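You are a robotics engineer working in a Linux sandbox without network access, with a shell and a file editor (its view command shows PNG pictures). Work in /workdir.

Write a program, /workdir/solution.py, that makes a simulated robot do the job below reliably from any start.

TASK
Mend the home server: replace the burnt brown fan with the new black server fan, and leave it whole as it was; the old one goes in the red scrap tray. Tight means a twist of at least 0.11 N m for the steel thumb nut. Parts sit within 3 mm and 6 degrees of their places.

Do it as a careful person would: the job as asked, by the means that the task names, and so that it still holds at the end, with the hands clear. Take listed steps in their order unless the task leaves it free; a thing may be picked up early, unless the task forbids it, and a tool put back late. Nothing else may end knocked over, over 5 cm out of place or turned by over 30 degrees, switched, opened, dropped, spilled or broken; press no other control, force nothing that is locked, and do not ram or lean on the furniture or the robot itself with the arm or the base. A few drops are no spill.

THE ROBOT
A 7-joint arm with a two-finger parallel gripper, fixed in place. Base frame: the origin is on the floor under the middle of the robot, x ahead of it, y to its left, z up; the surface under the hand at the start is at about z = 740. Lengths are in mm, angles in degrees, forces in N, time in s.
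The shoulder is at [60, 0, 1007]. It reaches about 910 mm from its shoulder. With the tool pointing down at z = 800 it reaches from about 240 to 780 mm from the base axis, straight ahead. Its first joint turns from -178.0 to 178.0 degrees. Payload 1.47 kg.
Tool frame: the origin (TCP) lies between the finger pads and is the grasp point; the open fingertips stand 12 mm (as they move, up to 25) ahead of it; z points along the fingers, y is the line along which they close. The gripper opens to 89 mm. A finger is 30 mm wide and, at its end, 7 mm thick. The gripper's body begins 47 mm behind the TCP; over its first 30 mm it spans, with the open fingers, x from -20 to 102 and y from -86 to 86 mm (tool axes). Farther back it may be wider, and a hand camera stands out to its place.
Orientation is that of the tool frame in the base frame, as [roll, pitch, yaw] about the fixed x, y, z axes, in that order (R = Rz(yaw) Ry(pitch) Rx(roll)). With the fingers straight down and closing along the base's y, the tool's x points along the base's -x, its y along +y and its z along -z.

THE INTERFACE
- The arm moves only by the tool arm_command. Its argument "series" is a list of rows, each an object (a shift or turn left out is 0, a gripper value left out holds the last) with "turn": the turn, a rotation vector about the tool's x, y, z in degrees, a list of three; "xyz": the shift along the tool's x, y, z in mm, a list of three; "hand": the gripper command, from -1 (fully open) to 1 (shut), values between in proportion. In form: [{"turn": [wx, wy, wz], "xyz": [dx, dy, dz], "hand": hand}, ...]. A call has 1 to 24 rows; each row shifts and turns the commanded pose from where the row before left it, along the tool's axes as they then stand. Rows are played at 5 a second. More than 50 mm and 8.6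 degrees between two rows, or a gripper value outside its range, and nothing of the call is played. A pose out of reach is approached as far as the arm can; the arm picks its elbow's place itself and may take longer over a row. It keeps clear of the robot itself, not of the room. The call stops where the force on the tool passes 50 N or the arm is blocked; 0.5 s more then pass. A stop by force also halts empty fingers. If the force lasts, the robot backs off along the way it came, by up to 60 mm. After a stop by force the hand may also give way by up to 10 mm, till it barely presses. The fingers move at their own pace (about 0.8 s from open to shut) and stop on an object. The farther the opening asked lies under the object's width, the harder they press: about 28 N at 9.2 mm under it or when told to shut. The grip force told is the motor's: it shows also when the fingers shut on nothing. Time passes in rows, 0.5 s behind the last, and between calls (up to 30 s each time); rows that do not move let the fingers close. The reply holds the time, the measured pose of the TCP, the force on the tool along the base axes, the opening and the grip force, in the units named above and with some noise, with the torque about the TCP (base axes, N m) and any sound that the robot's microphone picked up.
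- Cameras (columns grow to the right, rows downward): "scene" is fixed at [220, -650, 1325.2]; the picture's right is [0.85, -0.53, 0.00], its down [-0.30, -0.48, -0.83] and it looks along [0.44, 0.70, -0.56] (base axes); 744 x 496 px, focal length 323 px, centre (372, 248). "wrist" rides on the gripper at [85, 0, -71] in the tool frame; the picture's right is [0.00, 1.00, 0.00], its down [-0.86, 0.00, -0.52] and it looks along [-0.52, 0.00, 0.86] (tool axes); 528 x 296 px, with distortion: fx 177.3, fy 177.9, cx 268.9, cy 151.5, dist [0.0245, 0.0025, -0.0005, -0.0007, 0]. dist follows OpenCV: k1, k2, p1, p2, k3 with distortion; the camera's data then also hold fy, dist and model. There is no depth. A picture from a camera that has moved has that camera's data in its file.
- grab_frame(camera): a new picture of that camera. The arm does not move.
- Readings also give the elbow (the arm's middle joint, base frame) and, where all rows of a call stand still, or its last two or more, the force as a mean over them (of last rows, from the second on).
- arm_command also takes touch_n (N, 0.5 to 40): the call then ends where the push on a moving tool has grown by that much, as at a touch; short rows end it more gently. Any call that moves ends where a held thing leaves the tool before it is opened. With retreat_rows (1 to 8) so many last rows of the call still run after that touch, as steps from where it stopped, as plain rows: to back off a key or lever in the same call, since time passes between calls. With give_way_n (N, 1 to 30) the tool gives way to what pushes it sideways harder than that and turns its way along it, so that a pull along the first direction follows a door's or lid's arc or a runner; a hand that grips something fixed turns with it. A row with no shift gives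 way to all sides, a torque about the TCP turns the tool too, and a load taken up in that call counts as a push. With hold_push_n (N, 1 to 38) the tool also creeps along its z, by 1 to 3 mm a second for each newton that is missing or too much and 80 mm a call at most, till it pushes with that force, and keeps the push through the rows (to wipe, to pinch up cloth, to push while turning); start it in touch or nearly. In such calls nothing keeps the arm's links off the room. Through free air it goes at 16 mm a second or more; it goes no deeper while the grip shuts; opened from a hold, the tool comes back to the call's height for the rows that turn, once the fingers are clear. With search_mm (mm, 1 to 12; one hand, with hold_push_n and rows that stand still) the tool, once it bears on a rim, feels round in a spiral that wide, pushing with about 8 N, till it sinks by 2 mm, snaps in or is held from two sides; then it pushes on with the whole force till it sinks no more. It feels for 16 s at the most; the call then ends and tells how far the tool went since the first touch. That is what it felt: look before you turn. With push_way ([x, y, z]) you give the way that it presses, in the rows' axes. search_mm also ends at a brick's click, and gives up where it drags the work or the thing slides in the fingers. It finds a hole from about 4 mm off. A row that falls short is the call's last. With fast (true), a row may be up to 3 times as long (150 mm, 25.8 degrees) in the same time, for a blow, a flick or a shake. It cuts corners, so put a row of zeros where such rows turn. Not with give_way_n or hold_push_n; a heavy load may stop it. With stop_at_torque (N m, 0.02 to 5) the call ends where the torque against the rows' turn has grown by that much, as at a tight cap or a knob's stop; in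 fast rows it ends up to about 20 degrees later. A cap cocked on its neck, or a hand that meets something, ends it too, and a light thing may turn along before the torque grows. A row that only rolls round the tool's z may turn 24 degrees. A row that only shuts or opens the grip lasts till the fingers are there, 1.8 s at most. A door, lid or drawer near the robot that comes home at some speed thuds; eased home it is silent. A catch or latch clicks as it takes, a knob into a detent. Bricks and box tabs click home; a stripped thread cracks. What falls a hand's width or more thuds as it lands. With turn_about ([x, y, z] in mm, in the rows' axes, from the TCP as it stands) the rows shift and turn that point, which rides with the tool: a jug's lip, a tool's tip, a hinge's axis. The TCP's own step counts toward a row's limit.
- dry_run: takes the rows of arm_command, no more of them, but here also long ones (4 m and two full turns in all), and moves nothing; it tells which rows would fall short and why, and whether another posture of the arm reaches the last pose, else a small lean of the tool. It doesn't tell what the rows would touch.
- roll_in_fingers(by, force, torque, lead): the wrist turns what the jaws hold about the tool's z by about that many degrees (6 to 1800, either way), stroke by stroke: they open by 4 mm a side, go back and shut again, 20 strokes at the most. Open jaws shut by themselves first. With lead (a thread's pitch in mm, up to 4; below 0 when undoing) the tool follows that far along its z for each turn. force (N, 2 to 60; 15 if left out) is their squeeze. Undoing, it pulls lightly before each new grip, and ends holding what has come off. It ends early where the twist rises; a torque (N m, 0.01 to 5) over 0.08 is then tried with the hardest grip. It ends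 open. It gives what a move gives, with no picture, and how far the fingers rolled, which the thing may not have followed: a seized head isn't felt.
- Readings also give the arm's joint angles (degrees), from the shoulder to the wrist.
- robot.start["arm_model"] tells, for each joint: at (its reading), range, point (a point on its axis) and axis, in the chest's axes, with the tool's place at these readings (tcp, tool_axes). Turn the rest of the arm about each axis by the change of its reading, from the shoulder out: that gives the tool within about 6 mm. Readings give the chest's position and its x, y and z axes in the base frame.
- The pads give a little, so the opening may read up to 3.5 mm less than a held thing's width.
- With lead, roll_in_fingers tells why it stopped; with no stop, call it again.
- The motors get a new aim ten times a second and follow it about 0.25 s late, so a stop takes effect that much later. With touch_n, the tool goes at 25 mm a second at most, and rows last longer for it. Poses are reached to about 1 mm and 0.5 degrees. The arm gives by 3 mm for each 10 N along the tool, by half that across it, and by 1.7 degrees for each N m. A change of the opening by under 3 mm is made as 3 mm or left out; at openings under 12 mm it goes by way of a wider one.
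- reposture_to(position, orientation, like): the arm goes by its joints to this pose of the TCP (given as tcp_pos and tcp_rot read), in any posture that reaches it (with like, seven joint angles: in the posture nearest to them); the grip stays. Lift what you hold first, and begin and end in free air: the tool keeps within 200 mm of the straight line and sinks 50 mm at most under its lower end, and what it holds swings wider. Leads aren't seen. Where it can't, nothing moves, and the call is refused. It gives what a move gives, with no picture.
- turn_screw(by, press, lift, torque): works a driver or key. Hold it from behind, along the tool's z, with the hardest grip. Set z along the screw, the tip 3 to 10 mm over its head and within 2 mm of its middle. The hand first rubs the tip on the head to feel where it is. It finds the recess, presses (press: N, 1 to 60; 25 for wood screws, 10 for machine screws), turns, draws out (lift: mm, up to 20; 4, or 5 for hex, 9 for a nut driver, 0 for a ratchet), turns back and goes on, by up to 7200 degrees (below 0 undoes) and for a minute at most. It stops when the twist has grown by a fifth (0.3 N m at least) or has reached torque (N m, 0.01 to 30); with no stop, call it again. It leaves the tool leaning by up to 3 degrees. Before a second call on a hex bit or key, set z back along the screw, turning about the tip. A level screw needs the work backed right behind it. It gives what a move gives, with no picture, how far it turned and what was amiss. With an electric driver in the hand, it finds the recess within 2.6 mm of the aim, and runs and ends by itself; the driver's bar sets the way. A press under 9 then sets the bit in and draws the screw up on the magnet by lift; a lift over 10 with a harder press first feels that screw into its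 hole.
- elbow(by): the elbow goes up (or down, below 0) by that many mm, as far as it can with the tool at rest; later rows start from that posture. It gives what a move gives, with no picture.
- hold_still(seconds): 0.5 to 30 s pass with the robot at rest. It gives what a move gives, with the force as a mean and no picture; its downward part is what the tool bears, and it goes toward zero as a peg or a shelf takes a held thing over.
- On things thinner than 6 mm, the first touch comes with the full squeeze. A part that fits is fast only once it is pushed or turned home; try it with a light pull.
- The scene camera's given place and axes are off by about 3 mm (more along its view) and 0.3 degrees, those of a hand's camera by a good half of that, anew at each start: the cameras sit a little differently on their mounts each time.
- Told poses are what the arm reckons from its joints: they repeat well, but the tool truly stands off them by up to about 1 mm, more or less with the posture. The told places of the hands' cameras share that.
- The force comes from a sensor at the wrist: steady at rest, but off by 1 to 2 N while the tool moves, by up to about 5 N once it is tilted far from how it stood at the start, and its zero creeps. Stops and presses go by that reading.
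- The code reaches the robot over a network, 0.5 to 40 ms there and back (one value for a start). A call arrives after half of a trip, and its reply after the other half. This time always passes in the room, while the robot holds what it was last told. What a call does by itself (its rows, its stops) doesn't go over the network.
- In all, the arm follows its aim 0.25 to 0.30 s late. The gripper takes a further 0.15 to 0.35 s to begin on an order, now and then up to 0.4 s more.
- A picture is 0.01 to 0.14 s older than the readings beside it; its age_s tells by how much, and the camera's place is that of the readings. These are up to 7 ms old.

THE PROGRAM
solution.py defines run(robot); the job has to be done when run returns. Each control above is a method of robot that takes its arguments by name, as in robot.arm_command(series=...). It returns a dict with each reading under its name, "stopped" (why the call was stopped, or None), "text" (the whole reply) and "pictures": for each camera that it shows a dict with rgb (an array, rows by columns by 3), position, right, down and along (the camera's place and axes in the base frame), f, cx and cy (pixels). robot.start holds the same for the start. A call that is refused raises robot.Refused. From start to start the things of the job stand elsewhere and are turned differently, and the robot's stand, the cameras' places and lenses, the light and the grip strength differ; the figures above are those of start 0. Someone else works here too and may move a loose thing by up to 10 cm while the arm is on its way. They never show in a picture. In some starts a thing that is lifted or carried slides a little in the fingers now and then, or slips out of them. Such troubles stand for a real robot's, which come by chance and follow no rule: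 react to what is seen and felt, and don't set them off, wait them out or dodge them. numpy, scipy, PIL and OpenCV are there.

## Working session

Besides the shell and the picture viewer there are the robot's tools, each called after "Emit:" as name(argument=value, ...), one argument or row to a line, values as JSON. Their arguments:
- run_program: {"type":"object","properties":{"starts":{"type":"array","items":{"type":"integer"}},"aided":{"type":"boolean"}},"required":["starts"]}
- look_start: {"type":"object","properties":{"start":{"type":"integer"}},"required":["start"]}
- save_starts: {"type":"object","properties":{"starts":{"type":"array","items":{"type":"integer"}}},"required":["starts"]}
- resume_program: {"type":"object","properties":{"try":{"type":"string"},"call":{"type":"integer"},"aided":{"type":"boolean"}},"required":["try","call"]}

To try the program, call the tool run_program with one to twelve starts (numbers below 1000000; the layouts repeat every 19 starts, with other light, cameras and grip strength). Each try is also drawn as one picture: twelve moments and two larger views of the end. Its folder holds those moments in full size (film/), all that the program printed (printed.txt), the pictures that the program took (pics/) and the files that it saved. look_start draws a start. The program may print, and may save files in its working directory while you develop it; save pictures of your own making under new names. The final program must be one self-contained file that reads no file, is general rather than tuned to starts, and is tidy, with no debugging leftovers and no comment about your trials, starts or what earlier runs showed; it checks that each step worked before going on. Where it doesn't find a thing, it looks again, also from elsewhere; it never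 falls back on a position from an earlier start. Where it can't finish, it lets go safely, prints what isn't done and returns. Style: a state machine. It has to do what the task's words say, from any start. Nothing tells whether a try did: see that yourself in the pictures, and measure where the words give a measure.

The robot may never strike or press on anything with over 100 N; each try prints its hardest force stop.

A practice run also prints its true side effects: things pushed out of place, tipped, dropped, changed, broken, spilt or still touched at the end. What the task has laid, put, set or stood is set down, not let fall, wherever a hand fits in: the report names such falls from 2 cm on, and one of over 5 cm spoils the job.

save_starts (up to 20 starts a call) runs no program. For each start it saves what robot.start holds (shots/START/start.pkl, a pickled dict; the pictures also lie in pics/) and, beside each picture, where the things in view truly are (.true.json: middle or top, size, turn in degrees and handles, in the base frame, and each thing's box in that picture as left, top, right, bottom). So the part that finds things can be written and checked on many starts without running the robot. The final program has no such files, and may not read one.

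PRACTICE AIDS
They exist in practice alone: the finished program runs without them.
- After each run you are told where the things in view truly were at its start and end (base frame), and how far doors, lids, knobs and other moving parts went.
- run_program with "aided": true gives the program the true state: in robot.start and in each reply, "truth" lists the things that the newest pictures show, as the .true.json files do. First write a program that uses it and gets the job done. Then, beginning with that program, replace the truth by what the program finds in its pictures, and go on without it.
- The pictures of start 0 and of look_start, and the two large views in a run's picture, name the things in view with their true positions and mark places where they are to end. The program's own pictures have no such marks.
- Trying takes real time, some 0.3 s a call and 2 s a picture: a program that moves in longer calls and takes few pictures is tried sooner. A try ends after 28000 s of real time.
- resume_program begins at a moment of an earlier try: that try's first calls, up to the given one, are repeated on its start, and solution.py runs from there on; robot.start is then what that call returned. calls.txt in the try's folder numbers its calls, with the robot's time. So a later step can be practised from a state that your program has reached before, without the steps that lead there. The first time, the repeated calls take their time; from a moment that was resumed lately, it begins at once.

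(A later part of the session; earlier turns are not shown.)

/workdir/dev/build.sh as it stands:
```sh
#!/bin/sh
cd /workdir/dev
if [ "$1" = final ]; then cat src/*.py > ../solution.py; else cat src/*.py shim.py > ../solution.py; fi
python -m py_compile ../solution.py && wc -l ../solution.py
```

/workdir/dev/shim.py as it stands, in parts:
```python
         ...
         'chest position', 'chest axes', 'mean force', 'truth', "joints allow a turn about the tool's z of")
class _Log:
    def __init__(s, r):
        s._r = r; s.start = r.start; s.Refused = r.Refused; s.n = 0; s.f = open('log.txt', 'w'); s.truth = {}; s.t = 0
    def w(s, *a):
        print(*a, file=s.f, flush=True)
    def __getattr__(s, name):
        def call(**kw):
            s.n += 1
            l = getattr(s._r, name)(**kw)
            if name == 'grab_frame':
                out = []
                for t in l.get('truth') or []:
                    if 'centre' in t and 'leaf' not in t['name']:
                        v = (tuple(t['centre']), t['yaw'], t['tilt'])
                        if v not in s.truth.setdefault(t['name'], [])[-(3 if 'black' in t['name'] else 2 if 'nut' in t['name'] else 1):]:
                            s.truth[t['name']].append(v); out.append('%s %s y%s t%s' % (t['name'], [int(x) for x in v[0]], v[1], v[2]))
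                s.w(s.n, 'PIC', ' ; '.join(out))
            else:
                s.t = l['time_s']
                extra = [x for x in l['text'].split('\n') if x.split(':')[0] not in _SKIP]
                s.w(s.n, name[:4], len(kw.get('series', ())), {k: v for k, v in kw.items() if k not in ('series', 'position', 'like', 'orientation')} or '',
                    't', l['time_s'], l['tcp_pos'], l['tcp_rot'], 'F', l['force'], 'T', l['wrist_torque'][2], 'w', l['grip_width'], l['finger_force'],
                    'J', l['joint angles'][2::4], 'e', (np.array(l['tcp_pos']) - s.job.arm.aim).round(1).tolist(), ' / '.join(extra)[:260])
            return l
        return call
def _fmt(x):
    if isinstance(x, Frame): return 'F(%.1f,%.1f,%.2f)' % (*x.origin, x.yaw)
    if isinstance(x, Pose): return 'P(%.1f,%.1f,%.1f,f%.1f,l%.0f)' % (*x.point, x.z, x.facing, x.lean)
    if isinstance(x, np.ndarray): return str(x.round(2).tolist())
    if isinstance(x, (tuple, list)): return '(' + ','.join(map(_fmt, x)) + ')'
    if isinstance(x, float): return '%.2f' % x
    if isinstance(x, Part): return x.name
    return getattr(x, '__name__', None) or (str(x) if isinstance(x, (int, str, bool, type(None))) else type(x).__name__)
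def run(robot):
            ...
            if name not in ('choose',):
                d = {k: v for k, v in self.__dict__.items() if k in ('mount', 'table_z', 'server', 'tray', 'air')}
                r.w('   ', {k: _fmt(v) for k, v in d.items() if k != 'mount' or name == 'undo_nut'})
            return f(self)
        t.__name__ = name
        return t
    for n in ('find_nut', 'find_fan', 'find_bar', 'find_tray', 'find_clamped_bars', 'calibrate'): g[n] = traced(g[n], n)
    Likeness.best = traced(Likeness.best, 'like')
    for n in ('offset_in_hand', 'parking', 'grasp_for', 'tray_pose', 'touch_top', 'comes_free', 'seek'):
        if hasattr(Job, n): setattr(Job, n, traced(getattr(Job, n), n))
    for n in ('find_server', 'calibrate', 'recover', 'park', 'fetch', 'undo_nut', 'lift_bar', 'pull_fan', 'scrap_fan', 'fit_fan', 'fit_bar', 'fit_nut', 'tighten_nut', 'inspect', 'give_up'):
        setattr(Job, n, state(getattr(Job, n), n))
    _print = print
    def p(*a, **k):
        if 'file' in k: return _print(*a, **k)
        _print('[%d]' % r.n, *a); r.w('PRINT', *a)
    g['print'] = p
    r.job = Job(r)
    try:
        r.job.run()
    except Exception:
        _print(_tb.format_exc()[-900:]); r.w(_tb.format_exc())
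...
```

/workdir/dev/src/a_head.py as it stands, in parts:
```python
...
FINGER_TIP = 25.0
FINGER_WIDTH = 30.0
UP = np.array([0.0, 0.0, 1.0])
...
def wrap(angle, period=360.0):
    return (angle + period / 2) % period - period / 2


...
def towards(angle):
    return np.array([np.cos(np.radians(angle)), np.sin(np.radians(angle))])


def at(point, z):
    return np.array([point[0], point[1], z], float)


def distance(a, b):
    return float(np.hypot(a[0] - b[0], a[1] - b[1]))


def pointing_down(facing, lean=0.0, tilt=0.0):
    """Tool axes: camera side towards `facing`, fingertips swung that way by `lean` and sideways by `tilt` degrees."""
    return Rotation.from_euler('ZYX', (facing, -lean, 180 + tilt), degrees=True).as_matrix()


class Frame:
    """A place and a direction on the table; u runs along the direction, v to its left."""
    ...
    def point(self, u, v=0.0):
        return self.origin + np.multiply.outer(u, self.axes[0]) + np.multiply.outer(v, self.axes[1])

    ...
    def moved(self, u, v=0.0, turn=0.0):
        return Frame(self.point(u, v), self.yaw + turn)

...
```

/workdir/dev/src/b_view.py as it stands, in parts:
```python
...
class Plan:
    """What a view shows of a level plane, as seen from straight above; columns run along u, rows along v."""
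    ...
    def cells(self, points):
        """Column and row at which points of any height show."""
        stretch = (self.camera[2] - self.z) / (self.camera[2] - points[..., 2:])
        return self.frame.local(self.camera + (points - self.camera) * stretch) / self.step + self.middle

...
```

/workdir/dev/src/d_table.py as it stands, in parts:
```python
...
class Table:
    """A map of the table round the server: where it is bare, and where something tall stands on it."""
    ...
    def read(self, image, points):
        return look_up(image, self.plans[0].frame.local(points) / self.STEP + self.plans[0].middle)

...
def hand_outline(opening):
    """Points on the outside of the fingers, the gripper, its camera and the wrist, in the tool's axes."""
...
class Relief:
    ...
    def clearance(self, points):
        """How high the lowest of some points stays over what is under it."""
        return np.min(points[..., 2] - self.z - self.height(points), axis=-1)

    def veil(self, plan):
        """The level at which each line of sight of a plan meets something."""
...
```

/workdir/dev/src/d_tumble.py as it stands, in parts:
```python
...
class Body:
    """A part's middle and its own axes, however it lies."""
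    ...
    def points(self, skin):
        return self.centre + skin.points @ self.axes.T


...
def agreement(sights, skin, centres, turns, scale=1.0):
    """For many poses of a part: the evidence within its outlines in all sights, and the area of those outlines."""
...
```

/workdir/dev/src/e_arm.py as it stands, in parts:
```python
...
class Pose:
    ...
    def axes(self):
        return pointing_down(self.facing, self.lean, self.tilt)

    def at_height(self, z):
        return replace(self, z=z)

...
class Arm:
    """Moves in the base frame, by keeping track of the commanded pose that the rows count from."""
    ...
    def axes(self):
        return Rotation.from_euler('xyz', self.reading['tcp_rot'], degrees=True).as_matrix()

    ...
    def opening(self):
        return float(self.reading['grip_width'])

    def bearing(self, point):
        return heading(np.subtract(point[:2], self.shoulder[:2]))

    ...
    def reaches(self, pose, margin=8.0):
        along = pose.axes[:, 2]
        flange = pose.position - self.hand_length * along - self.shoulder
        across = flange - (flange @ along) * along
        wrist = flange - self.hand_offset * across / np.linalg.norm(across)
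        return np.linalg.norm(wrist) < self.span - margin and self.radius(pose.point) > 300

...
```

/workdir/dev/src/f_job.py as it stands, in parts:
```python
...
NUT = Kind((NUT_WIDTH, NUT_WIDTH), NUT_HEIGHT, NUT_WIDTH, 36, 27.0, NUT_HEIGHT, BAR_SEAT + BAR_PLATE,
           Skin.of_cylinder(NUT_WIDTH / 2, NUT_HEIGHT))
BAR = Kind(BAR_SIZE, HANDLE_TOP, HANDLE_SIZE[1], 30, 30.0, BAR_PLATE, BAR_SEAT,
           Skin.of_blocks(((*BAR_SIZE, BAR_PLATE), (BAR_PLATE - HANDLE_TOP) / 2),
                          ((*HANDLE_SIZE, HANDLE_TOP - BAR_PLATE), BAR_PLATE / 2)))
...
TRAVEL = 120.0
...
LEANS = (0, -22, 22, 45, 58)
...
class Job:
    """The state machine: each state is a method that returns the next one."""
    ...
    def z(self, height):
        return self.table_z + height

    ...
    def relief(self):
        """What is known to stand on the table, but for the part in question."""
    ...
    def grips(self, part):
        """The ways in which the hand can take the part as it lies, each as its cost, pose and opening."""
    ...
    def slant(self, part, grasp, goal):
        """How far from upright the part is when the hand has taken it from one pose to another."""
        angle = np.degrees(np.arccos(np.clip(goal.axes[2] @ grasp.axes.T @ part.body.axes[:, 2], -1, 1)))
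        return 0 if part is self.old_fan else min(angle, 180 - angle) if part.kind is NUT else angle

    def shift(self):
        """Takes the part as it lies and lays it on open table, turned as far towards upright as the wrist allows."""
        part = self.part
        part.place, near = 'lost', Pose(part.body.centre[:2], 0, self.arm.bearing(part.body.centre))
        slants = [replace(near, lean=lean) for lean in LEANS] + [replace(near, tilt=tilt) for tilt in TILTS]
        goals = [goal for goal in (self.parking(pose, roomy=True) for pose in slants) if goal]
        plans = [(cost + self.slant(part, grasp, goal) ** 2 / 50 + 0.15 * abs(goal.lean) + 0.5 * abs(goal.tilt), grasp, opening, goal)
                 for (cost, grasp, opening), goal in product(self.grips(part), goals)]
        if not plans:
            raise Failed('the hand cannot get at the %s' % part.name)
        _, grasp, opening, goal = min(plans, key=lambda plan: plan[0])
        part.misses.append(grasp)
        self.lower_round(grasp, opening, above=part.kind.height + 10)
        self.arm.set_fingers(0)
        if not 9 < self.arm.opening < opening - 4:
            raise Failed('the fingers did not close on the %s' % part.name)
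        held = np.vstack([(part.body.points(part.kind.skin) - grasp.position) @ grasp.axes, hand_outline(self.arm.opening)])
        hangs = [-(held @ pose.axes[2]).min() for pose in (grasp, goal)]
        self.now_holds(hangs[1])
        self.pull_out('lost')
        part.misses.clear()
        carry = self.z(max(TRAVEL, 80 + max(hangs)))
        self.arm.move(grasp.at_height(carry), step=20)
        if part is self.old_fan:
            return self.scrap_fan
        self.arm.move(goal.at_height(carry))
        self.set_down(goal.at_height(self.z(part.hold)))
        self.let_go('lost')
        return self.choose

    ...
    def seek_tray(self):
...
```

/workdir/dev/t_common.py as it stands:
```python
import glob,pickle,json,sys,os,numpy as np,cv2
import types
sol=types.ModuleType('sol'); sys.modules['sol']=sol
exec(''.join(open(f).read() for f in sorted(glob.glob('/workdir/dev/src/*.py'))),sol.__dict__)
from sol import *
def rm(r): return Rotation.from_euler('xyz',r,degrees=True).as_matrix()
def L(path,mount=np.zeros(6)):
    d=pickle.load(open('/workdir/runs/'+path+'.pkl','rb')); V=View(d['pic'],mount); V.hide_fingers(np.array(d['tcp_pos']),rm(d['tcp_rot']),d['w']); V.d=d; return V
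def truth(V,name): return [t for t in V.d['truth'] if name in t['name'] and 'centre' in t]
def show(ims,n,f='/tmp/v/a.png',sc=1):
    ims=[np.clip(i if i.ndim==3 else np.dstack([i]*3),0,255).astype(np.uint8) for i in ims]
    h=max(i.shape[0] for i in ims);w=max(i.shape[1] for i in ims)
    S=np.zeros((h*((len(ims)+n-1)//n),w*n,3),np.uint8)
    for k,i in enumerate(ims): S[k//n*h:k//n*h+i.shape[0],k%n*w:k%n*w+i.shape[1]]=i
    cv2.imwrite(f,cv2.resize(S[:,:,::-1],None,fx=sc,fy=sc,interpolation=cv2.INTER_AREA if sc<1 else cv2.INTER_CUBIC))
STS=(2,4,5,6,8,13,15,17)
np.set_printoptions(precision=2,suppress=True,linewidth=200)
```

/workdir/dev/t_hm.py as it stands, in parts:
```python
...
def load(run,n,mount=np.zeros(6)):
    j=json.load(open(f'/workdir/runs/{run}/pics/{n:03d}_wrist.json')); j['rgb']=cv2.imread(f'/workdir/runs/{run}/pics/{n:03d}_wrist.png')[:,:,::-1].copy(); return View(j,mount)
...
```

```bash
cd /workdir/dev; python - <<'E'
s=open('shim.py').read()
s=s.replace("""for n in ('offset_in_hand', 'parking', 'grasp_for', 'tray_pose', 'touch_top', 'comes_free', 'seek'):""","""for n in ('offset_in_hand', 'clear_parking', 'grasp_for', 'tray_pose', 'touch_top', 'comes_free', 'spot'):""")
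s=s.replace("""'tighten_nut', 'inspect', 'give_up'):""","""'tighten_nut', 'inspect', 'give_up', 'memorise', 'search_nearby', 'search_server', 'search_table', 'shift'):""")
s=s.replace("""    if isinstance(x, Pose): return 'P(%.1f,%.1f,%.1f,f%.1f,l%.0f)' % (*x.point, x.z, x.facing, x.lean)
""","""    if isinstance(x, Pose): return 'P(%.1f,%.1f,%.1f,f%.1f,l%.0f,t%.0f)' % (*x.point, x.z, x.facing, x.lean, x.tilt)
    if isinstance(x, Body): return 'B(%.1f,%.1f,%.1f tilt%.0f x%s z%s)' % (*x.centre, np.degrees(np.arccos(np.clip(x.axes[2, 2], -1, 1))), x.axes[:, 0].round(2).tolist(), x.axes[:, 2].round(2).tolist())
""")
s=s.replace("""    _print = print
""","""    _fb, _lr, _sd = find_body, Job.lower_round, Job.set_down
    def fb(sights, skin, xy, levels):
        b = _fb(sights, skin, xy, levels)
        q = b and [float(e / a) for e, a in [agreement(sights, skin, b.centre[None], b.axes[None])]]
        r.w('  > find_body =', _fmt(b), q, 'true', r.last_truth(r.job.part))
        ims = []
        for s in sights:
            a = np.clip(s.plan.rgb, 0, 255).astype(np.uint8).copy(); e = np.dstack([(s.evidence * 127 + 128).astype(np.uint8)] * 3).copy()
            if b:
                c = s.plan.cells(b.points(skin)); h = cv2.convexHull(np.round(c).astype(np.int32))
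                cv2.polylines(e, [h], True, (255, 0, 0)); m = np.clip(np.round(c.mean(0)).astype(int), 0, None); k = 70 if skin is not BAR.skin else 130
                a, e = (np.pad(i, ((k, 2 * k + 200), (k, 2 * k + 200), (0, 0)))[m[1]:m[1] + 2 * k, m[0]:m[0] + 2 * k] for i in (a, e))
            ims.append(np.vstack([a, e]))
        cv2.imwrite('fit_%03d.png' % r.n, np.hstack(ims)[:, :, ::-1])
        with open('fit_%03d.pkl' % r.n, 'wb') as f:
            _pk.dump(dict(part=r.job.part.name, xy=xy, levels=levels, truth=r.last_truth(r.job.part), views=[(v.picture, v.clear) for v in r.views[-4:]], mount=r.job.mount,
                          sights=[dict(origin=s.plan.frame.origin, yaw=s.plan.frame.yaw, z=s.plan.z, middle=s.plan.middle, evidence=s.evidence.astype(np.float16), veil=s.veil.astype(np.int16)) for s in sights]), f)
        return b
    g['find_body'] = fb
    _sn = Job.snap; r.views = []
    def sn(self):
        v = _sn(self); r.views = r.views[-3:] + [v]; return v
    Job.snap = sn
    Job.lower_round = lambda self, pose, opening, **k: (r.w('  > lower_round', _fmt(pose), round(opening, 1)), _lr(self, pose, opening, **k))[1]
    Job.set_down = lambda self, pose: (r.w('  > set_down', _fmt(pose)), _sd(self, pose))[1]
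    rng = np.random.default_rng(int(np.asarray(robot.start['pictures']['wrist']['rgb']).sum()) + _SEED)
    plan = {'k': None, 'done': set()}
    _nh, _pl = Job.now_holds, Arm.play
    def nh(self, hold, tries_left=0):
        key = (self.part.name, tries_left > 0); plan['k'] = None
        if key not in plan['done'] and hold == self.part.kind.hold:
            plan['done'].add(key)
            if rng.random() < _DROP.get(self.part.name, _DROP['*']):
                plan['k'] = int(rng.integers(1, 26 if tries_left else 14))
        return _nh(self, hold, tries_left)
    def pl(self, way, opening=None, **limits):
        if self.holding and plan['k'] is not None and not limits and opening is None:
            if plan['k'] > len(way):
                plan['k'] -= len(way)
            else:
                k, plan['k'] = plan['k'], None
                _pl(self, way[:k]); self.holding = False
                p, ax = self.aim, self.aim_axes; rows = [(p, ax)]; angle = 0
                if p[2] > r.job.z(110) and rng.random() < 0.75:
                    angle = rng.uniform(20, 52); d = self.bearing(p) + rng.uniform(-75, 75); axis = -at(towards(d + 90), 0)
                    if r.job.part.kind is BAR:
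                        axis = ax[:, 0] * np.sign(axis @ ax[:, 0])
                    rows = [(p, Rotation.from_rotvec(axis * angle * i / 7, degrees=True).as_matrix() @ ax) for i in range(1, 8)]
                    _pl(self, rows)
                r.w('INJECT', r.job.part.name, p.round(), 'tilt', round(angle))
                _pl(self, rows[-1:], 70); _pl(self, rows[::-1] + [(p, ax)], 0)
                raise Dropped
        return _pl(self, way, opening, **limits)
    Job.now_holds, Arm.play = nh, pl
    _print = print
""")
s=s.replace("""    def w(s, *a):""","""    def last_truth(s, part):
        key = {'burnt fan': 'burnt', 'new fan': 'black', 'bar': 'blue fan bar'}.get(part.name, 'thumb nut')
        return [(t['centre'], t['yaw'], t['tilt']) for t in s.now if key in t['name'] and 'centre' in t]
    def w(s, *a):""")
s=s.replace("""                out = []
""","""                out = []; s.recent = s.recent[-3:] + [l.get('truth') or []]; s.now = list({(t['name'], tuple(t.get('centre', ()))): t for x in s.recent for t in x}.values())
""")
s=s.replace("s.truth = {}; s.t = 0","s.truth = {}; s.t = 0; s.recent = []; s.now = []")
s=s.replace("class _Log:","_DROP = {'*': 0.0}; _SEED = 0\nclass _Log:")
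open('shim.py','w').write(s)
E
cat > names.py <<'E'
"""Undefined / unused names and attributes in the sources."""
import ast,glob,builtins,re,collections
src=''.join(open(f).read() for f in sorted(glob.glob('/workdir/dev/src/*.py')))
import symtable
top=symtable.symtable(src,'s','exec'); glob_={s.get_name() for s in top.get_symbols() if s.is_assigned() or s.is_imported() or s.is_namespace()}
def walk(t):
    for s in t.get_symbols():
        if s.is_global() and s.is_referenced() and s.get_name() not in glob_ and not hasattr(builtins,s.get_name()): print('undefined',s.get_name(),'in',t.get_name())
    for c in t.get_children(): walk(c)
walk(top)
words=collections.Counter(re.findall(r'\w+',src)); T=ast.parse(src)
print('unused:',[n for n in glob_ if words[n]<2]+[n.name for n in ast.walk(T) if isinstance(n,ast.FunctionDef) and words[n.name]<2])
defined={n.name for n in ast.walk(T) if isinstance(n,ast.FunctionDef)}|{n.attr for n in ast.walk(T) if isinstance(n,ast.Attribute) and isinstance(n.ctx,ast.Store)}|{n.target.id for n in ast.walk(T) if isinstance(n,ast.AnnAssign)}|{'STEP','FINE'}
print('self attrs missing:',{n.attr for n in ast.walk(T) if isinstance(n,ast.Attribute) and isinstance(n.value,ast.Name) and n.value.id=='self' and n.attr not in defined})
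for f in ast.walk(T):
    if isinstance(f,ast.FunctionDef):
        st={n.id for n in ast.walk(f) if isinstance(n,ast.Name) and isinstance(n.ctx,ast.Store)}; ld={n.id for n in ast.walk(f) if isinstance(n,ast.Name) and isinstance(n.ctx,ast.Load)}
        if st-ld-{'_'}: print('unused local',f.name,st-ld-{'_'})
print('long lines:',sum(len(l)>120 for l in src.split('\n')))
E
python names.py
cat > t_plan.py <<'E'
from t_hm import *
import time
class R:
    Refused=KeyError
    start=pickle.load(open('/workdir/shots/13/start.pkl','rb'))
j=Job(R()); j.table_z=739.9; j.server=Frame((559.9,138.6),-41.07); j.mount=np.array([-0.08,-0.04,-0.02,-0.08,-0.51,0.99])
vs=[load('010_start32',n,j.mount) for n in (247,249,252)]
t=time.time(); j.table=Table(vs,j.server,j.table_z); j.tray=j.seek_tray(); print('tray',j.tray.origin,j.tray.yaw,time.time()-t)
for p in j.parts: p.place='lost'
def plan(part,centre,axes):
    j.part=part; part.body=Body(np.array(centre,float),axes); t=time.time()
    class Stop(Exception): pass
    def lr(pose,opening,above): 
        fr=sys._getframe(1).f_locals; print(part.name,'grasp',pose,round(opening),'\n   goal',fr['goal'],'slant',round(j.slant(part,pose,fr['goal'])),len(fr['plans']),len(fr['goals']),'%.1fs'%(time.time()-t)); raise Stop
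    j.lower_round=lr
    try: j.shift()
    except Stop: pass
    except Failed as e: print(part.name,e)
    part.misses.clear()
E_=lambda *a:Rotation.from_euler('ZYX',a,degrees=True).as_matrix()
S=lambda u,v,h:at(j.server.point(u,v),739.9+h)
plan(j.new_fan,(608,57,773),E_(-131,0,77))
plan(j.new_fan,S(200,0,14),E_(10,0,90))
plan(j.new_fan,S(200,0,20),E_(10,90,0))
plan(j.new_fan,S(200,0,20),E_(10,180,0))
plan(j.nuts[0],S(170,-30,10),E_(10,90,0))
plan(j.nuts[0],S(50,-32,10),E_(10,0,0))
plan(j.nuts[0],S(50,-32,14),E_(10,90,0))
plan(j.nuts[0],S(50,32,10),E_(10,0,0))
plan(j.nuts[0],S(115,0,10),E_(10,0,0))
plan(j.nuts[0],S(-45,90,12),E_(10,0,0))
plan(j.bar,S(220,0,7),E_(40,0,90))
plan(j.bar,S(220,0,8.5),E_(40,0,180))
plan(j.bar,S(0,-30,40),E_(-31,10,30))
rel=j.relief(); t=time.time(); P=Plan(vs[1],j.server.moved(0,21),760,(260,230),1.0); v=rel.veil(P); print(time.time()-t)
show([rel.heights[200:600,200:600]*4,P.rgb,(v-740)*4],3)
E
python t_plan.py
```

```text
unused: []
self attrs missing: set()
long lines: 18
tray [403.71 418.98] -52.31353781629256 0.730125904083252
new fan grasp Pose(point=array([608.,  57.]), z=np.float64(794.0), facing=55.92852049578942, lean=0, tilt=0.0) 64 
   goal Pose(point=array([328.9, 312.6]), z=784.9, facing=-39.07147950421058, lean=0.0, tilt=55) slant 23 630 7 0.5s
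new fan grasp Pose(point=array([711.92,   0.58]), z=np.float64(770.5893093822021), facing=-79.37396404879581, lean=-22, tilt=0.0) 56 
   goal Pose(point=array([670.9, -20.4]), z=784.9, facing=15.626035951204187, lean=58, tilt=0.0) slant 10 1022 7 0.5s
new fan grasp Pose(point=array([710.68,   7.2 ]), z=np.float64(770.9), facing=10.626035951204187, lean=0, tilt=0.0) 44 
   goal Pose(point=array([670.9, -20.4]), z=784.9, facing=15.626035951204187, lean=58, tilt=0.0) slant 32 1050 7 0.5s
new fan grasp Pose(point=array([695.68,   4.39]), z=np.float64(769.4385467561976), facing=10.626035951204187, lean=58, tilt=0.0) 44 
   goal Pose(point=array([670.9, -20.4]), z=784.9, facing=30.626035951204187, lean=-22, tilt=0.0) slant 100 1050 7 0.5s
left nut grasp Pose(point=array([667.69,   4.17]), z=np.float64(769.5861621295295), facing=10.395751466121306, lean=-22, tilt=0.0) 36 
   goal Pose(point=array([679.9, -20.4]), z=np.float64(767.4946423910707), facing=0.39575146612130613, lean=58, tilt=0.0) slant 10 987 7 0.5s
left nut the hand cannot get at the left nut
left nut the hand cannot get at the left nut
left nut grasp Pose(point=array([622.24, 137.01]), z=np.float64(770.9), facing=63.07930825963561, lean=0, tilt=0.0) 36 
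   goal Pose(point=array([328.9, 312.6]), z=766.9, facing=13.079308259635608, lean=0, tilt=0.0) slant 0 49 7 0.6s
left nut grasp Pose(point=array([639.96,  67.51]), z=np.float64(770.9), facing=-33.874521312812576, lean=0, tilt=0.0) 36 
   goal Pose(point=array([328.9, 312.6]), z=766.9, facing=6.125478687187427, lean=0, tilt=0.0) slant 0 56 7 0.6s
left nut the hand cannot get at the left nut
bar grasp Pose(point=array([725.55,  -5.68]), z=np.float64(767.9), facing=39.4810910589456, lean=0, tilt=0.0) 34 
   goal Pose(point=array([679.9, -56.4]), z=np.float64(774.1595365120131), facing=74.48109105894561, lean=0.0, tilt=-55) slant 35 140 7 0.3s
bar grasp Pose(point=array([718.82, -11.65]), z=np.float64(770.6524125096029), facing=-140.5189089410544, lean=-22, tilt=0.0) 32 
   goal Pose(point=array([679.9, -56.4]), z=769.9, facing=74.48109105894561, lean=58, tilt=0.0) slant 100 140 7 0.3s
bar grasp Pose(point=array([542.2 , 118.71]), z=np.float64(790.9), facing=-36.43174128244422, lean=0, tilt=0.0) 47 
   goal Pose(point=array([319.9, 321.6]), z=769.9, facing=-61.43174128244422, lean=0, tilt=0.0) slant 31 238 7 0.3s
0.1991722583770752
```

```bash
cd /workdir/dev; cat > ed.py <<'E'
def sub(f,a,b):
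    f='/workdir/dev/src/'+f; s=open(f).read(); assert s.count(a)==1,(f,s.count(a),a); open(f,'w').write(s.replace(a,b))
def between(f,a,b,new):
    f='/workdir/dev/src/'+f; s=open(f).read(); assert s.count(a)==1,(f,s.count(a),a); i=s.index(a); j=s.index(b,i); open(f,'w').write(s[:i]+new+s[j:])
E
python - <<'E'
from ed import *
between('f_job.py','    def grips(self, part):','    def shift(self):','''    def grips(self, part):
        """The ways in which the hand can take the part as it lies, each as its cost, pose and opening."""
        body, relief, bearing = part.body, self.relief(), self.arm.bearing(part.body.centre)
        points, normals = body.points(part.kind.skin), part.kind.skin.normals @ body.axes.T
        aside, depth, margin = np.reshape(np.meshgrid(range(-14, 15, 2), (19, 11), (1, 3)), (3, -1))
        for twist in range(-140, 141, 10):
            facing = bearing + twist
            closing = at(towards(facing + 90), 0)
            across, square = (points - body.centre) @ closing, normals @ closing
            width = np.ptp(across)
            if square.max() < 0.8 or width > 64:
                continue
            middle = body.centre + closing * (across.max() + across.min()) / 2
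            faces = [side * square > square.max() - 0.03 for side in (-1, 1)]
            for lean, slack in product(LEANS, (16, 8)):
                axes = pointing_down(facing, lean)
                lowest = axes @ (-np.sign(lean) * FINGER_WIDTH / 2, 0, FINGER_TIP)
                tcps = middle - lowest + np.outer(aside, at(towards(facing), 0)) - np.outer(depth, UP)
                hand = np.vstack([hand_outline(width + slack), hand_outline(width)]) @ axes.T
                tcps[:, 2] += np.maximum(margin - relief.clearance(tcps[:, None] + hand), 0)
                x, _, z = np.moveaxis((points - tcps[:, None]) @ axes, -1, 0)
                on_pad = np.minimum(FINGER_TIP - z, FINGER_WIDTH / 2 - np.abs(x))
                cover = np.minimum(*(on_pad[:, face].max(axis=1) for face in faces))
                cost = (np.degrees(np.arccos(min(square.max(), 1))) + 0.2 * width + 0.05 * abs(twist) + 0.15 * abs(lean)
                        - 1.5 * slack - 5 * margin - 4 * np.minimum(cover, 10) - on_pad.mean(axis=1) / 2 * (part.kind is not BAR)
                        + 0.2 * np.abs(aside))
                cost[(cover < 2.5) | np.any(z < -18 - np.abs(x) / 4, axis=1)] = np.inf
                best = tcps[cost.argmin()]
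                pose = Pose(best[:2], best[2], facing, lean)
                if np.isfinite(cost.min()) and self.arm.reaches(pose) and self.arm.reaches(pose.at_height(self.z(TRAVEL))):
                    tried = sum(distance(miss.point, pose.point) < 20 and miss.lean == lean
                                and abs(wrap(miss.facing - facing, 180)) < 15 for miss in part.misses)
                    yield cost.min() + 40 * tried, pose, width + slack

    def slant(self, part, grasp, goal):
        """How far from upright the part is when the hand has taken it from one pose to another."""
        rises = np.clip(goal.axes[2] @ grasp.axes.T @ part.body.axes, -1, 1)
        if part.kind is NUT:
            return np.degrees(np.arccos(abs(rises[2])))
        if part.kind is BAR:
            return np.degrees(np.arccos(rises[2]) + 3 * np.arcsin(abs(rises[0])))
        return np.degrees(np.arccos(rises[2])) * (part is self.new_fan)

''')
E
python t_plan.py | sed 's/np.float64//g; s/Pose(point=array//; s/\(\.[0-9]\)[0-9]*/\1/g'
```

```text
tray [403.7 418.9] -52.3 0.7
new fan grasp ([617.7,  43.6 ]), z=(795.6), facing=125.9, lean=-22, tilt=0.0) 64 
   goal ([328.9, 312.6]), z=784.9, facing=-39.0, lean=45, tilt=0.0) slant 16 784 7 0.8s
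new fan grasp ([709.8,  11.6]), z=(770.6), facing=-79.3, lean=-22, tilt=0.0) 56 
   goal ([670.9, -20.4]), z=784.9, facing=15.6, lean=58, tilt=0.0) slant 10 1050 7 0.8s
new fan grasp ([710.6,   7.2 ]), z=(767.8), facing=10.6, lean=0, tilt=0.0) 44 
   goal ([670.9, -20.4]), z=784.9, facing=15.6, lean=58, tilt=0.0) slant 32 1078 7 0.8s
new fan grasp ([697.6,   4.7]), z=(768.8), facing=10.6, lean=58, tilt=0.0) 44 
   goal ([670.9, -20.4]), z=784.9, facing=30.6, lean=-22, tilt=0.0) slant 100 1078 7 0.8s
left nut grasp ([668.3,   4.3 ]), z=(767.9), facing=10.3, lean=0, tilt=0.0) 36 
   goal ([679.9, -20.4]), z=(767.4), facing=0.3, lean=58, tilt=0.0) slant 32 1211 7 0.8s
left nut grasp ([567.8,  71.6]), z=(775.7), facing=48.9, lean=58, tilt=0.0) 36 
   goal ([328.9, 312.6]), z=(767.4), facing=8.9, lean=58, tilt=0.0) slant 0 14 7 0.9s
left nut the hand cannot get at the left nut
left nut grasp ([621.0, 133.0]), z=(772.9), facing=53.0, lean=0, tilt=0.0) 36 
   goal ([328.9, 312.6]), z=766.9, facing=13.0, lean=0, tilt=0.0) slant 0 168 7 0.9s
left nut grasp ([641.6,  66.3]), z=(772.9), facing=-33.8, lean=0, tilt=0.0) 36 
   goal ([328.9, 312.6]), z=766.9, facing=6.1, lean=0, tilt=0.0) slant 0 84 7 0.8s
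left nut the hand cannot get at the left nut
bar grasp ([725.5,  -5.6]), z=(767.9), facing=39.4, lean=0, tilt=0.0) 34 
   goal ([679.9, -56.4]), z=(774.1), facing=74.4, lean=0.0, tilt=-55) slant 36 140 7 0.4s
bar grasp ([725.7,  -5.9]), z=(767.9), facing=39.4, lean=0, tilt=0.0) 32 
   goal ([679.9, -56.4]), z=(774.1), facing=74.4, lean=0.0, tilt=-55) slant 126 140 7 0.4s
bar grasp ([541.7, 119.0]), z=(787.9), facing=-26.4, lean=0, tilt=0.0) 44 
   goal ([328.9, 312.6]), z=(774.1), facing=-61.4, lean=0.0, tilt=-55) slant 31 238 7 0.4s
0.1
```

View /tmp/v/a.png

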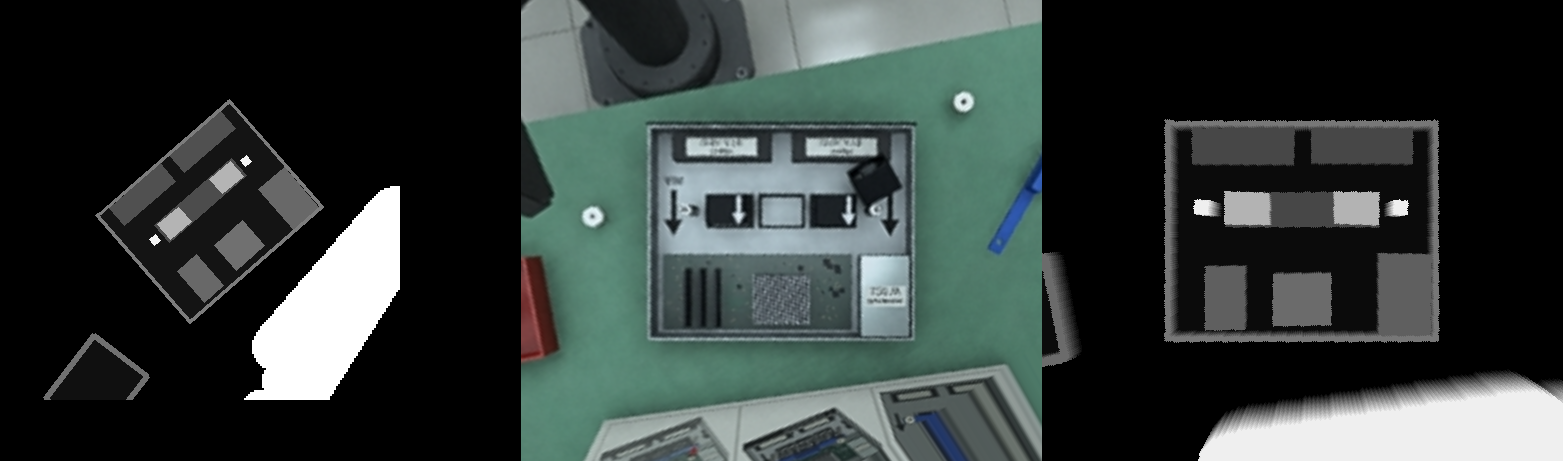

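```bash
cd /workdir/dev; python - <<'E'
from ed import *
f='f_job.py'
sub(f,'''each as its cost, pose and opening."""''','''each as its cost, the pose, the opening,
        and the part's axes in the tool's once the pads have squared it."""''')
sub(f,'if square.max() < 0.8 or width > 64:','if square.max() < 0.7 or width > 64:')
sub(f,'''            for lean, slack in product(LEANS, (16, 8)):
''','''            squared = Rotation.align_vectors(closing, normals[square.argmax()])[0].as_matrix() @ body.axes
            for lean, slack in product(LEANS, (16, 8)):
''')
sub(f,'yield cost.min() + 40 * tried, pose, width + slack','yield cost.min() + 40 * tried, pose, width + slack, axes.T @ squared')
sub(f,'''    def slant(self, part, grasp, goal):
        """How far from upright the part is when the hand has taken it from one pose to another."""
        rises = np.clip(goal.axes[2] @ grasp.axes.T @ part.body.axes, -1, 1)
''','''    def slant(self, part, axes):
        """How far from upright the part is with its axes like these."""
        rises = np.clip(axes[2], -1, 1)
''')
sub(f,'''self.slant(part, grasp, goal) ** 2''','''self.slant(part, goal.axes @ in_hand) ** 2''')
sub(f,'''for (cost, grasp, opening), goal in''','''for (cost, grasp, opening, in_hand), goal in''')
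E
sed -i "s/'slant',round(j.slant(part,pose,fr\['goal'\])),//" t_plan.py; python t_plan.py | sed 's/np.float64//g; s/Pose(point=array//; s/\(\.[0-9]\)[0-9]*/\1/g' | tail -15; sed -i "s/^_DROP = .*/_DROP = {'*': 0.6}; _SEED = 0/" shim.py; python names.py; sh build.sh
```

```text
   goal ([328.9, 312.6]), z=(767.4), facing=8.9, lean=58, tilt=0.0) 14 7 0.9s
left nut grasp ([575.2,  79.4]), z=(784.0), facing=58.9, lean=-22, tilt=0.0) 36 
   goal ([328.9, 312.6]), z=(776.3), facing=8.9, lean=0.0, tilt=-55) 28 7 0.9s
left nut grasp ([621.0, 133.0]), z=(772.9), facing=53.0, lean=0, tilt=0.0) 36 
   goal ([328.9, 312.6]), z=766.9, facing=13.0, lean=0, tilt=0.0) 168 7 0.9s
left nut grasp ([641.6,  66.3]), z=(772.9), facing=-33.8, lean=0, tilt=0.0) 36 
   goal ([328.9, 312.6]), z=766.9, facing=6.1, lean=0, tilt=0.0) 84 7 0.8s
left nut the hand cannot get at the left nut
bar grasp ([725.5,  -5.6]), z=(767.9), facing=39.4, lean=0, tilt=0.0) 34 
   goal ([679.9, -56.4]), z=(774.1), facing=74.4, lean=0.0, tilt=-55) 140 7 0.3s
bar grasp ([725.7,  -5.9]), z=(767.9), facing=39.4, lean=0, tilt=0.0) 32 
   goal ([679.9, -56.4]), z=(774.1), facing=74.4, lean=0.0, tilt=-55) 140 7 0.4s
bar grasp ([546.9, 117.7]), z=(785.9), facing=-16.4, lean=0, tilt=0.0) 77 
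   goal ([319.9, 321.6]), z=769.9, facing=-61.4, lean=0, tilt=0.0) 238 7 0.4s
0.2
unused: []
self attrs missing: set()
long lines: 18
1852 ../solution.py
```

Emit:
run_program(
  starts=[40,42,44,46,48,51],
  aided=true,
)

```text
start 40: the program ran to its end; ended at 404 s after 263 calls; force stops 8, the hardest at 64 N; side effects: fw bar is still touched; picture: runs/011_start40/film.png
truly, at the start (base frame, mm): open home server middle [544.0, 277.0, 770.0], turned -43.0 degrees; black server fan middle [492.0, 298.0, 765.0], turned -43.0 degrees; black server fan middle [726.0, 199.0, 760.0], turned 180.0 degrees; black server fan middle [568.0, 227.0, 765.0], turned -43.0 degrees; blue fan bar middle [530.0, 262.0, 793.0], turned -43.0 degrees; steel thumb nut middle [465.0, 324.0, 794.0], turned -43.0 degrees; steel thumb nut middle [596.0, 201.0, 794.0], turned -43.0 degrees; burnt brown fan middle [530.0, 262.0, 765.0], turned -43.0 degrees; red scrap tray top [316.0, 533.0, 744.0], turned -47.0 degrees
truly, at the end (base frame, mm): open home server middle [544.0, 277.0, 770.0], turned -43.0 degrees; black server fan middle [492.0, 298.0, 765.0], turned -43.0 degrees; black server fan middle [726.0, 199.0, 760.0], turned 180.0 degrees; blue fan bar middle [383.0, 374.0, 852.0], turned 41.0 degrees; steel thumb nut middle [378.0, 435.0, 746.0], turned -13.0 degrees; red scrap tray top [316.0, 533.0, 744.0], turned -46.0 degrees; red scrap tray middle [316.0, 533.0, 754.0], turned -46.0 degrees; server leaflet middle [596.0, 523.0, 883.0], turned -46.0 degrees
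[102] park: the left nut slipped
[182] park: the bar slipped
[201] shift: the arm was stopped on its way: stopped in row 4: the force on the tool passed its limit at 50 N (the readings are from after the stop); the commanded pose is now the measured one
[207] park: the hand met something on its way
[211] park: the arm was stopped on its way: stopped in row 4: the force on the tool passed its limit at 64 N (the readings are from after the stop); the commanded pose is now the measured one
[217] park: the hand met something on its way
[222] park: the hand met something on its way
[227] park: the hand met something on its way
[233] park: the arm was stopped on its way: stopped in row 4: the force on the tool passed its limit at 63 N (the readings are from after the stop); the commanded pose is now the measured one
[238] park: the hand met something on its way
[243] park: the hand met something on its way
[247] park: the arm was stopped on its way: stopped in row 4: the force on the tool passed its limit at 58 N (the readings are from after the stop); the commanded pose is now the measured one
[252] park: the hand met something on its way
[258] park: the arm was stopped on its way: stopped in row 4: the force on the tool passed its limit at 62 N (the readings are from after the stop); the commanded pose is now the measured one
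[258] Not done: the left nut is not in the server; the right nut is not in the server; the bar is not in the server; the burnt fan is not in the tray; the new fan is not in the server
[262] park: the hand met something on its way
calls 263 t 403.6

start 42: the program ran to its end; ended at 927 s after 531 calls; force stops 0; side effects: none; picture: runs/011_start42/film.png
truly, at the start (base frame, mm): open home server middle [519.0, 370.0, 770.0], turned -23.0 degrees; black server fan middle [463.0, 371.0, 765.0], turned -23.0 degrees; black server fan middle [641.0, 195.0, 760.0], turned 157.0 degrees; black server fan middle [559.0, 331.0, 765.0], turned -23.0 degrees; blue fan bar middle [511.0, 351.0, 793.0], turned -23.0 degrees; steel thumb nut middle [428.0, 386.0, 794.0], turned -23.0 degrees; steel thumb nut middle [594.0, 316.0, 794.0], turned -23.0 degrees; burnt brown fan middle [511.0, 351.0, 765.0], turned -23.0 degrees; red scrap tray top [356.0, 555.0, 744.0], turned -44.0 degrees; red scrap tray middle [356.0, 555.0, 754.0], turned -44.0 degrees; server leaflet middle [641.0, 602.0, 883.0], turned -45.0 degrees
truly, at the end (base frame, mm): open home server middle [518.0, 370.0, 770.0], turned -23.0 degrees; black server fan middle [462.0, 371.0, 765.0], turned -23.0 degrees; black server fan middle [511.0, 351.0, 765.0], turned -23.0 degrees; black server fan middle [559.0, 330.0, 765.0], turned -23.0 degrees; blue fan bar middle [510.0, 351.0, 793.0], turned -23.0 degrees; steel thumb nut middle [428.0, 386.0, 794.0], turned 129.0 degrees; steel thumb nut middle [593.0, 316.0, 794.0], turned 14.0 degrees; burnt brown fan middle [356.0, 555.0, 764.0], turned 45.0 degrees; red scrap tray top [356.0, 555.0, 744.0], turned -44.0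 degrees; server leaflet middle [641.0, 602.0, 883.0], turned -45.0 degrees; red scrap tray middle [356.0, 555.0, 754.0], turned -44.0 degrees
[180] park: the bar slipped
[215] pull_fan: the burnt fan slipped
[267] fetch: the new fan slipped
[268] recover: the arm was stopped on its way: stopped in row 3: the held thing left the tool; the commanded pose is now the measured one
[301] fit_bar: the bar slipped
[356] fit_nut: the left nut slipped
[531] Done: the new fan is in, the bar is clamped, and the burnt fan is in the tray.
calls 531 t 927.4

start 44: the program ran to its end; ended at 918 s after 486 calls; force stops 0; side effects: none; picture: runs/011_start44/film.png
truly, at the start (base frame, mm): open home server middle [378.0, 603.0, 770.0], turned -44.0 degrees; black server fan middle [326.0, 624.0, 765.0], turned -44.0 degrees; black server fan middle [544.0, 491.0, 760.0], turned 13.0 degrees; black server fan middle [401.0, 552.0, 765.0], turned -44.0 degrees; blue fan bar middle [363.0, 588.0, 793.0], turned -44.0 degrees; steel thumb nut middle [299.0, 651.0, 794.0], turned -44.0 degrees; steel thumb nut middle [428.0, 525.0, 794.0], turned -44.0 degrees; burnt brown fan middle [363.0, 588.0, 765.0], turned -44.0 degrees; red scrap tray top [192.0, 744.0, 744.0], turned -35.0 degrees
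truly, at the end (base frame, mm): open home server middle [377.0, 602.0, 770.0], turned -44.0 degrees; black server fan middle [326.0, 624.0, 765.0], turned -44.0 degrees; black server fan middle [363.0, 588.0, 765.0], turned -44.0 degrees; black server fan middle [400.0, 551.0, 765.0], turned -44.0 degrees; blue fan bar middle [261.0, 509.0, 747.0], turned -45.0 degrees; steel thumb nut middle [150.0, 635.0, 746.0], turned 24.0 degrees; steel thumb nut middle [484.0, 438.0, 746.0], turned -4.0 degrees; burnt brown fan middle [210.0, 760.0, 764.0], turned -124.0 degrees; red scrap tray top [192.0, 744.0, 744.0], turned -35.0 degrees; red scrap tray middle [192.0, 744.0, 754.0], turned -35.0 degrees; server leaflet middle [526.0, 776.0, 883.0], turned -33.0 degrees
[102] park: the left nut slipped
[181] park: the bar slipped
[203] pull_fan: the burnt fan slipped
[222] shift: the burnt fan sticks
[242] scrap_fan: a pose is out of reach
[281] fit_fan: the new fan slipped
[484] Not done: the left nut is not in the server; the right nut is not in the server; the bar is not in the server
calls 486 t 917.9

start 46: the program ran to its end; ended at 855 s after 493 calls; force stops 0; side effects: none; picture: runs/011_start46/film.png
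truly, at the start (base frame, mm): open home server middle [587.0, 266.0, 770.0], turned -54.0 degrees; black server fan middle [539.0, 296.0, 765.0], turned -54.0 degrees; black server fan middle [821.0, 119.0, 760.0], turned -96.0 degrees; black server fan middle [601.0, 212.0, 765.0], turned -54.0 degrees; blue fan bar middle [570.0, 254.0, 793.0], turned -54.0 degrees; steel thumb nut middle [517.0, 327.0, 794.0], turned -54.0 degrees; steel thumb nut middle [623.0, 182.0, 794.0], turned -54.0 degrees; burnt brown fan middle [570.0, 254.0, 765.0], turned -54.0 degrees; red scrap tray top [436.0, 493.0, 744.0], turned -52.0 degrees; red scrap tray middle [436.0, 493.0, 754.0], turned -52.0 degrees
truly, at the end (base frame, mm): open home server middle [586.0, 266.0, 770.0], turned -54.0 degrees; black server fan middle [539.0, 296.0, 765.0], turned -54.0 degrees; black server fan middle [570.0, 255.0, 765.0], turned -54.0 degrees; black server fan middle [601.0, 212.0, 765.0], turned -53.0 degrees; blue fan bar middle [569.0, 254.0, 793.0], turned 126.0 degrees; steel thumb nut middle [516.0, 327.0, 794.0], turned -92.0 degrees; steel thumb nut middle [623.0, 182.0, 794.0], turned -37.0 degrees; burnt brown fan middle [436.0, 493.0, 764.0], turned -51.0 degrees; red scrap tray top [436.0, 493.0, 744.0], turned -52.0 degrees; server leaflet middle [745.0, 428.0, 883.0], turned -51.0 degrees; red scrap tray middle [436.0, 493.0, 754.0], turned -52.0 degrees
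[179] park: the bar slipped
[222] shift: the fingers did not close on the new fan
[251] fetch: the new fan slipped
[341] fetch: the left nut slipped
[493] Done: the new fan is in, the bar is clamped, and the burnt fan is in the tray.
calls 493 t 854.7

start 48: the program ran to its end; ended at 394 s after 268 calls; force stops 0; side effects: fw nut0 on the floor; picture: runs/011_start48/film.png
truly, at the start (base frame, mm): open home server middle [451.0, 376.0, 770.0], turned -50.0 degrees; black server fan middle [401.0, 403.0, 765.0], turned -50.0 degrees; black server fan middle [716.0, 298.0, 760.0], turned 108.0 degrees; black server fan middle [469.0, 323.0, 765.0], turned -50.0 degrees; blue fan bar middle [435.0, 363.0, 793.0], turned -50.0 degrees; steel thumb nut middle [377.0, 432.0, 794.0], turned -50.0 degrees; steel thumb nut middle [493.0, 294.0, 794.0], turned -50.0 degrees; burnt brown fan middle [435.0, 363.0, 765.0], turned -50.0 degrees; red scrap tray top [187.0, 570.0, 744.0], turned -35.0 degrees; red scrap tray middle [187.0, 570.0, 754.0], turned -35.0 degrees
truly, at the end (base frame, mm): open home server middle [450.0, 376.0, 770.0], turned -50.0 degrees; black server fan middle [401.0, 402.0, 765.0], turned -50.0 degrees; black server fan middle [716.0, 298.0, 760.0], turned 108.0 degrees; black server fan middle [468.0, 323.0, 765.0], turned -49.0 degrees; blue fan bar middle [435.0, 362.0, 794.0], turned -49.0 degrees; steel thumb nut middle [493.0, 294.0, 794.0], turned -50.0 degrees; burnt brown fan middle [435.0, 363.0, 765.0], turned -50.0 degrees; red scrap tray top [187.0, 570.0, 744.0], turned -35.0 degrees; server leaflet middle [555.0, 591.0, 883.0], turned -35.0 degrees
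[100] park: the left nut slipped
[144] shift: the hand cannot get at the left nut
[156] shift: the hand cannot get at the left nut
[167] shift: the hand cannot get at the left nut
[178] shift: the hand cannot get at the left nut
[189] shift: the hand cannot get at the left nut
[200] shift: the hand cannot get at the left nut
[211] shift: the hand cannot get at the left nut
[222] shift: the hand cannot get at the left nut
[233] shift: the hand cannot get at the left nut
[244] shift: the hand cannot get at the left nut
[255] shift: the hand cannot get at the left nut
[266] shift: the hand cannot get at the left nut
[266] Not done: the left nut is not in the server; the burnt fan is not in the tray; the new fan is not in the server
calls 268 t 394.1

start 51: the program ran to its end; ended at 870 s after 523 calls; force stops 0; side effects: none; picture: runs/011_start51/film.png
truly, at the start (base frame, mm): open home server middle [574.0, 154.0, 770.0], turned -41.0 degrees; black server fan middle [521.0, 172.0, 765.0], turned -41.0 degrees; black server fan middle [682.0, -8.0, 760.0], turned 85.0 degrees; black server fan middle [600.0, 104.0, 765.0], turned -41.0 degrees; blue fan bar middle [560.0, 138.0, 793.0], turned -41.0 degrees; steel thumb nut middle [493.0, 197.0, 794.0], turned -41.0 degrees; steel thumb nut middle [628.0, 79.0, 794.0], turned -41.0 degrees; burnt brown fan middle [560.0, 138.0, 765.0], turned -41.0 degrees; red scrap tray top [403.0, 417.0, 744.0], turned -52.0 degrees; red scrap tray middle [403.0, 417.0, 754.0], turned -52.0 degrees; server leaflet middle [757.0, 312.0, 883.0], turned -49.0 degrees
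truly, at the end (base frame, mm): open home server middle [573.0, 153.0, 770.0], turned -41.0 degrees; black server fan middle [520.0, 172.0, 765.0], turned -41.0 degrees; black server fan middle [559.0, 138.0, 765.0], turned -41.0 degrees; black server fan middle [598.0, 103.0, 765.0], turned -41.0 degrees; blue fan bar middle [559.0, 138.0, 793.0], turned -41.0 degrees; steel thumb nut middle [491.0, 197.0, 794.0], turned -61.0 degrees; steel thumb nut middle [627.0, 79.0, 794.0], turned -163.0 degrees; burnt brown fan middle [404.0, 417.0, 764.0], turned -142.0 degrees; red scrap tray top [403.0, 417.0, 744.0], turned -52.0 degrees; server leaflet middle [757.0, 312.0, 883.0], turned -49.0 degrees
[203] scrap_fan: the burnt fan slipped
[251] fit_fan: the new fan slipped
[307] fetch: the fingers did not close on the bar
[329] fetch: the bar slipped
[440] fit_nut: the right nut slipped
[523] Done: the new fan is in, the bar is clamped, and the burnt fan is in the tray.
calls 523 t 869.6
```

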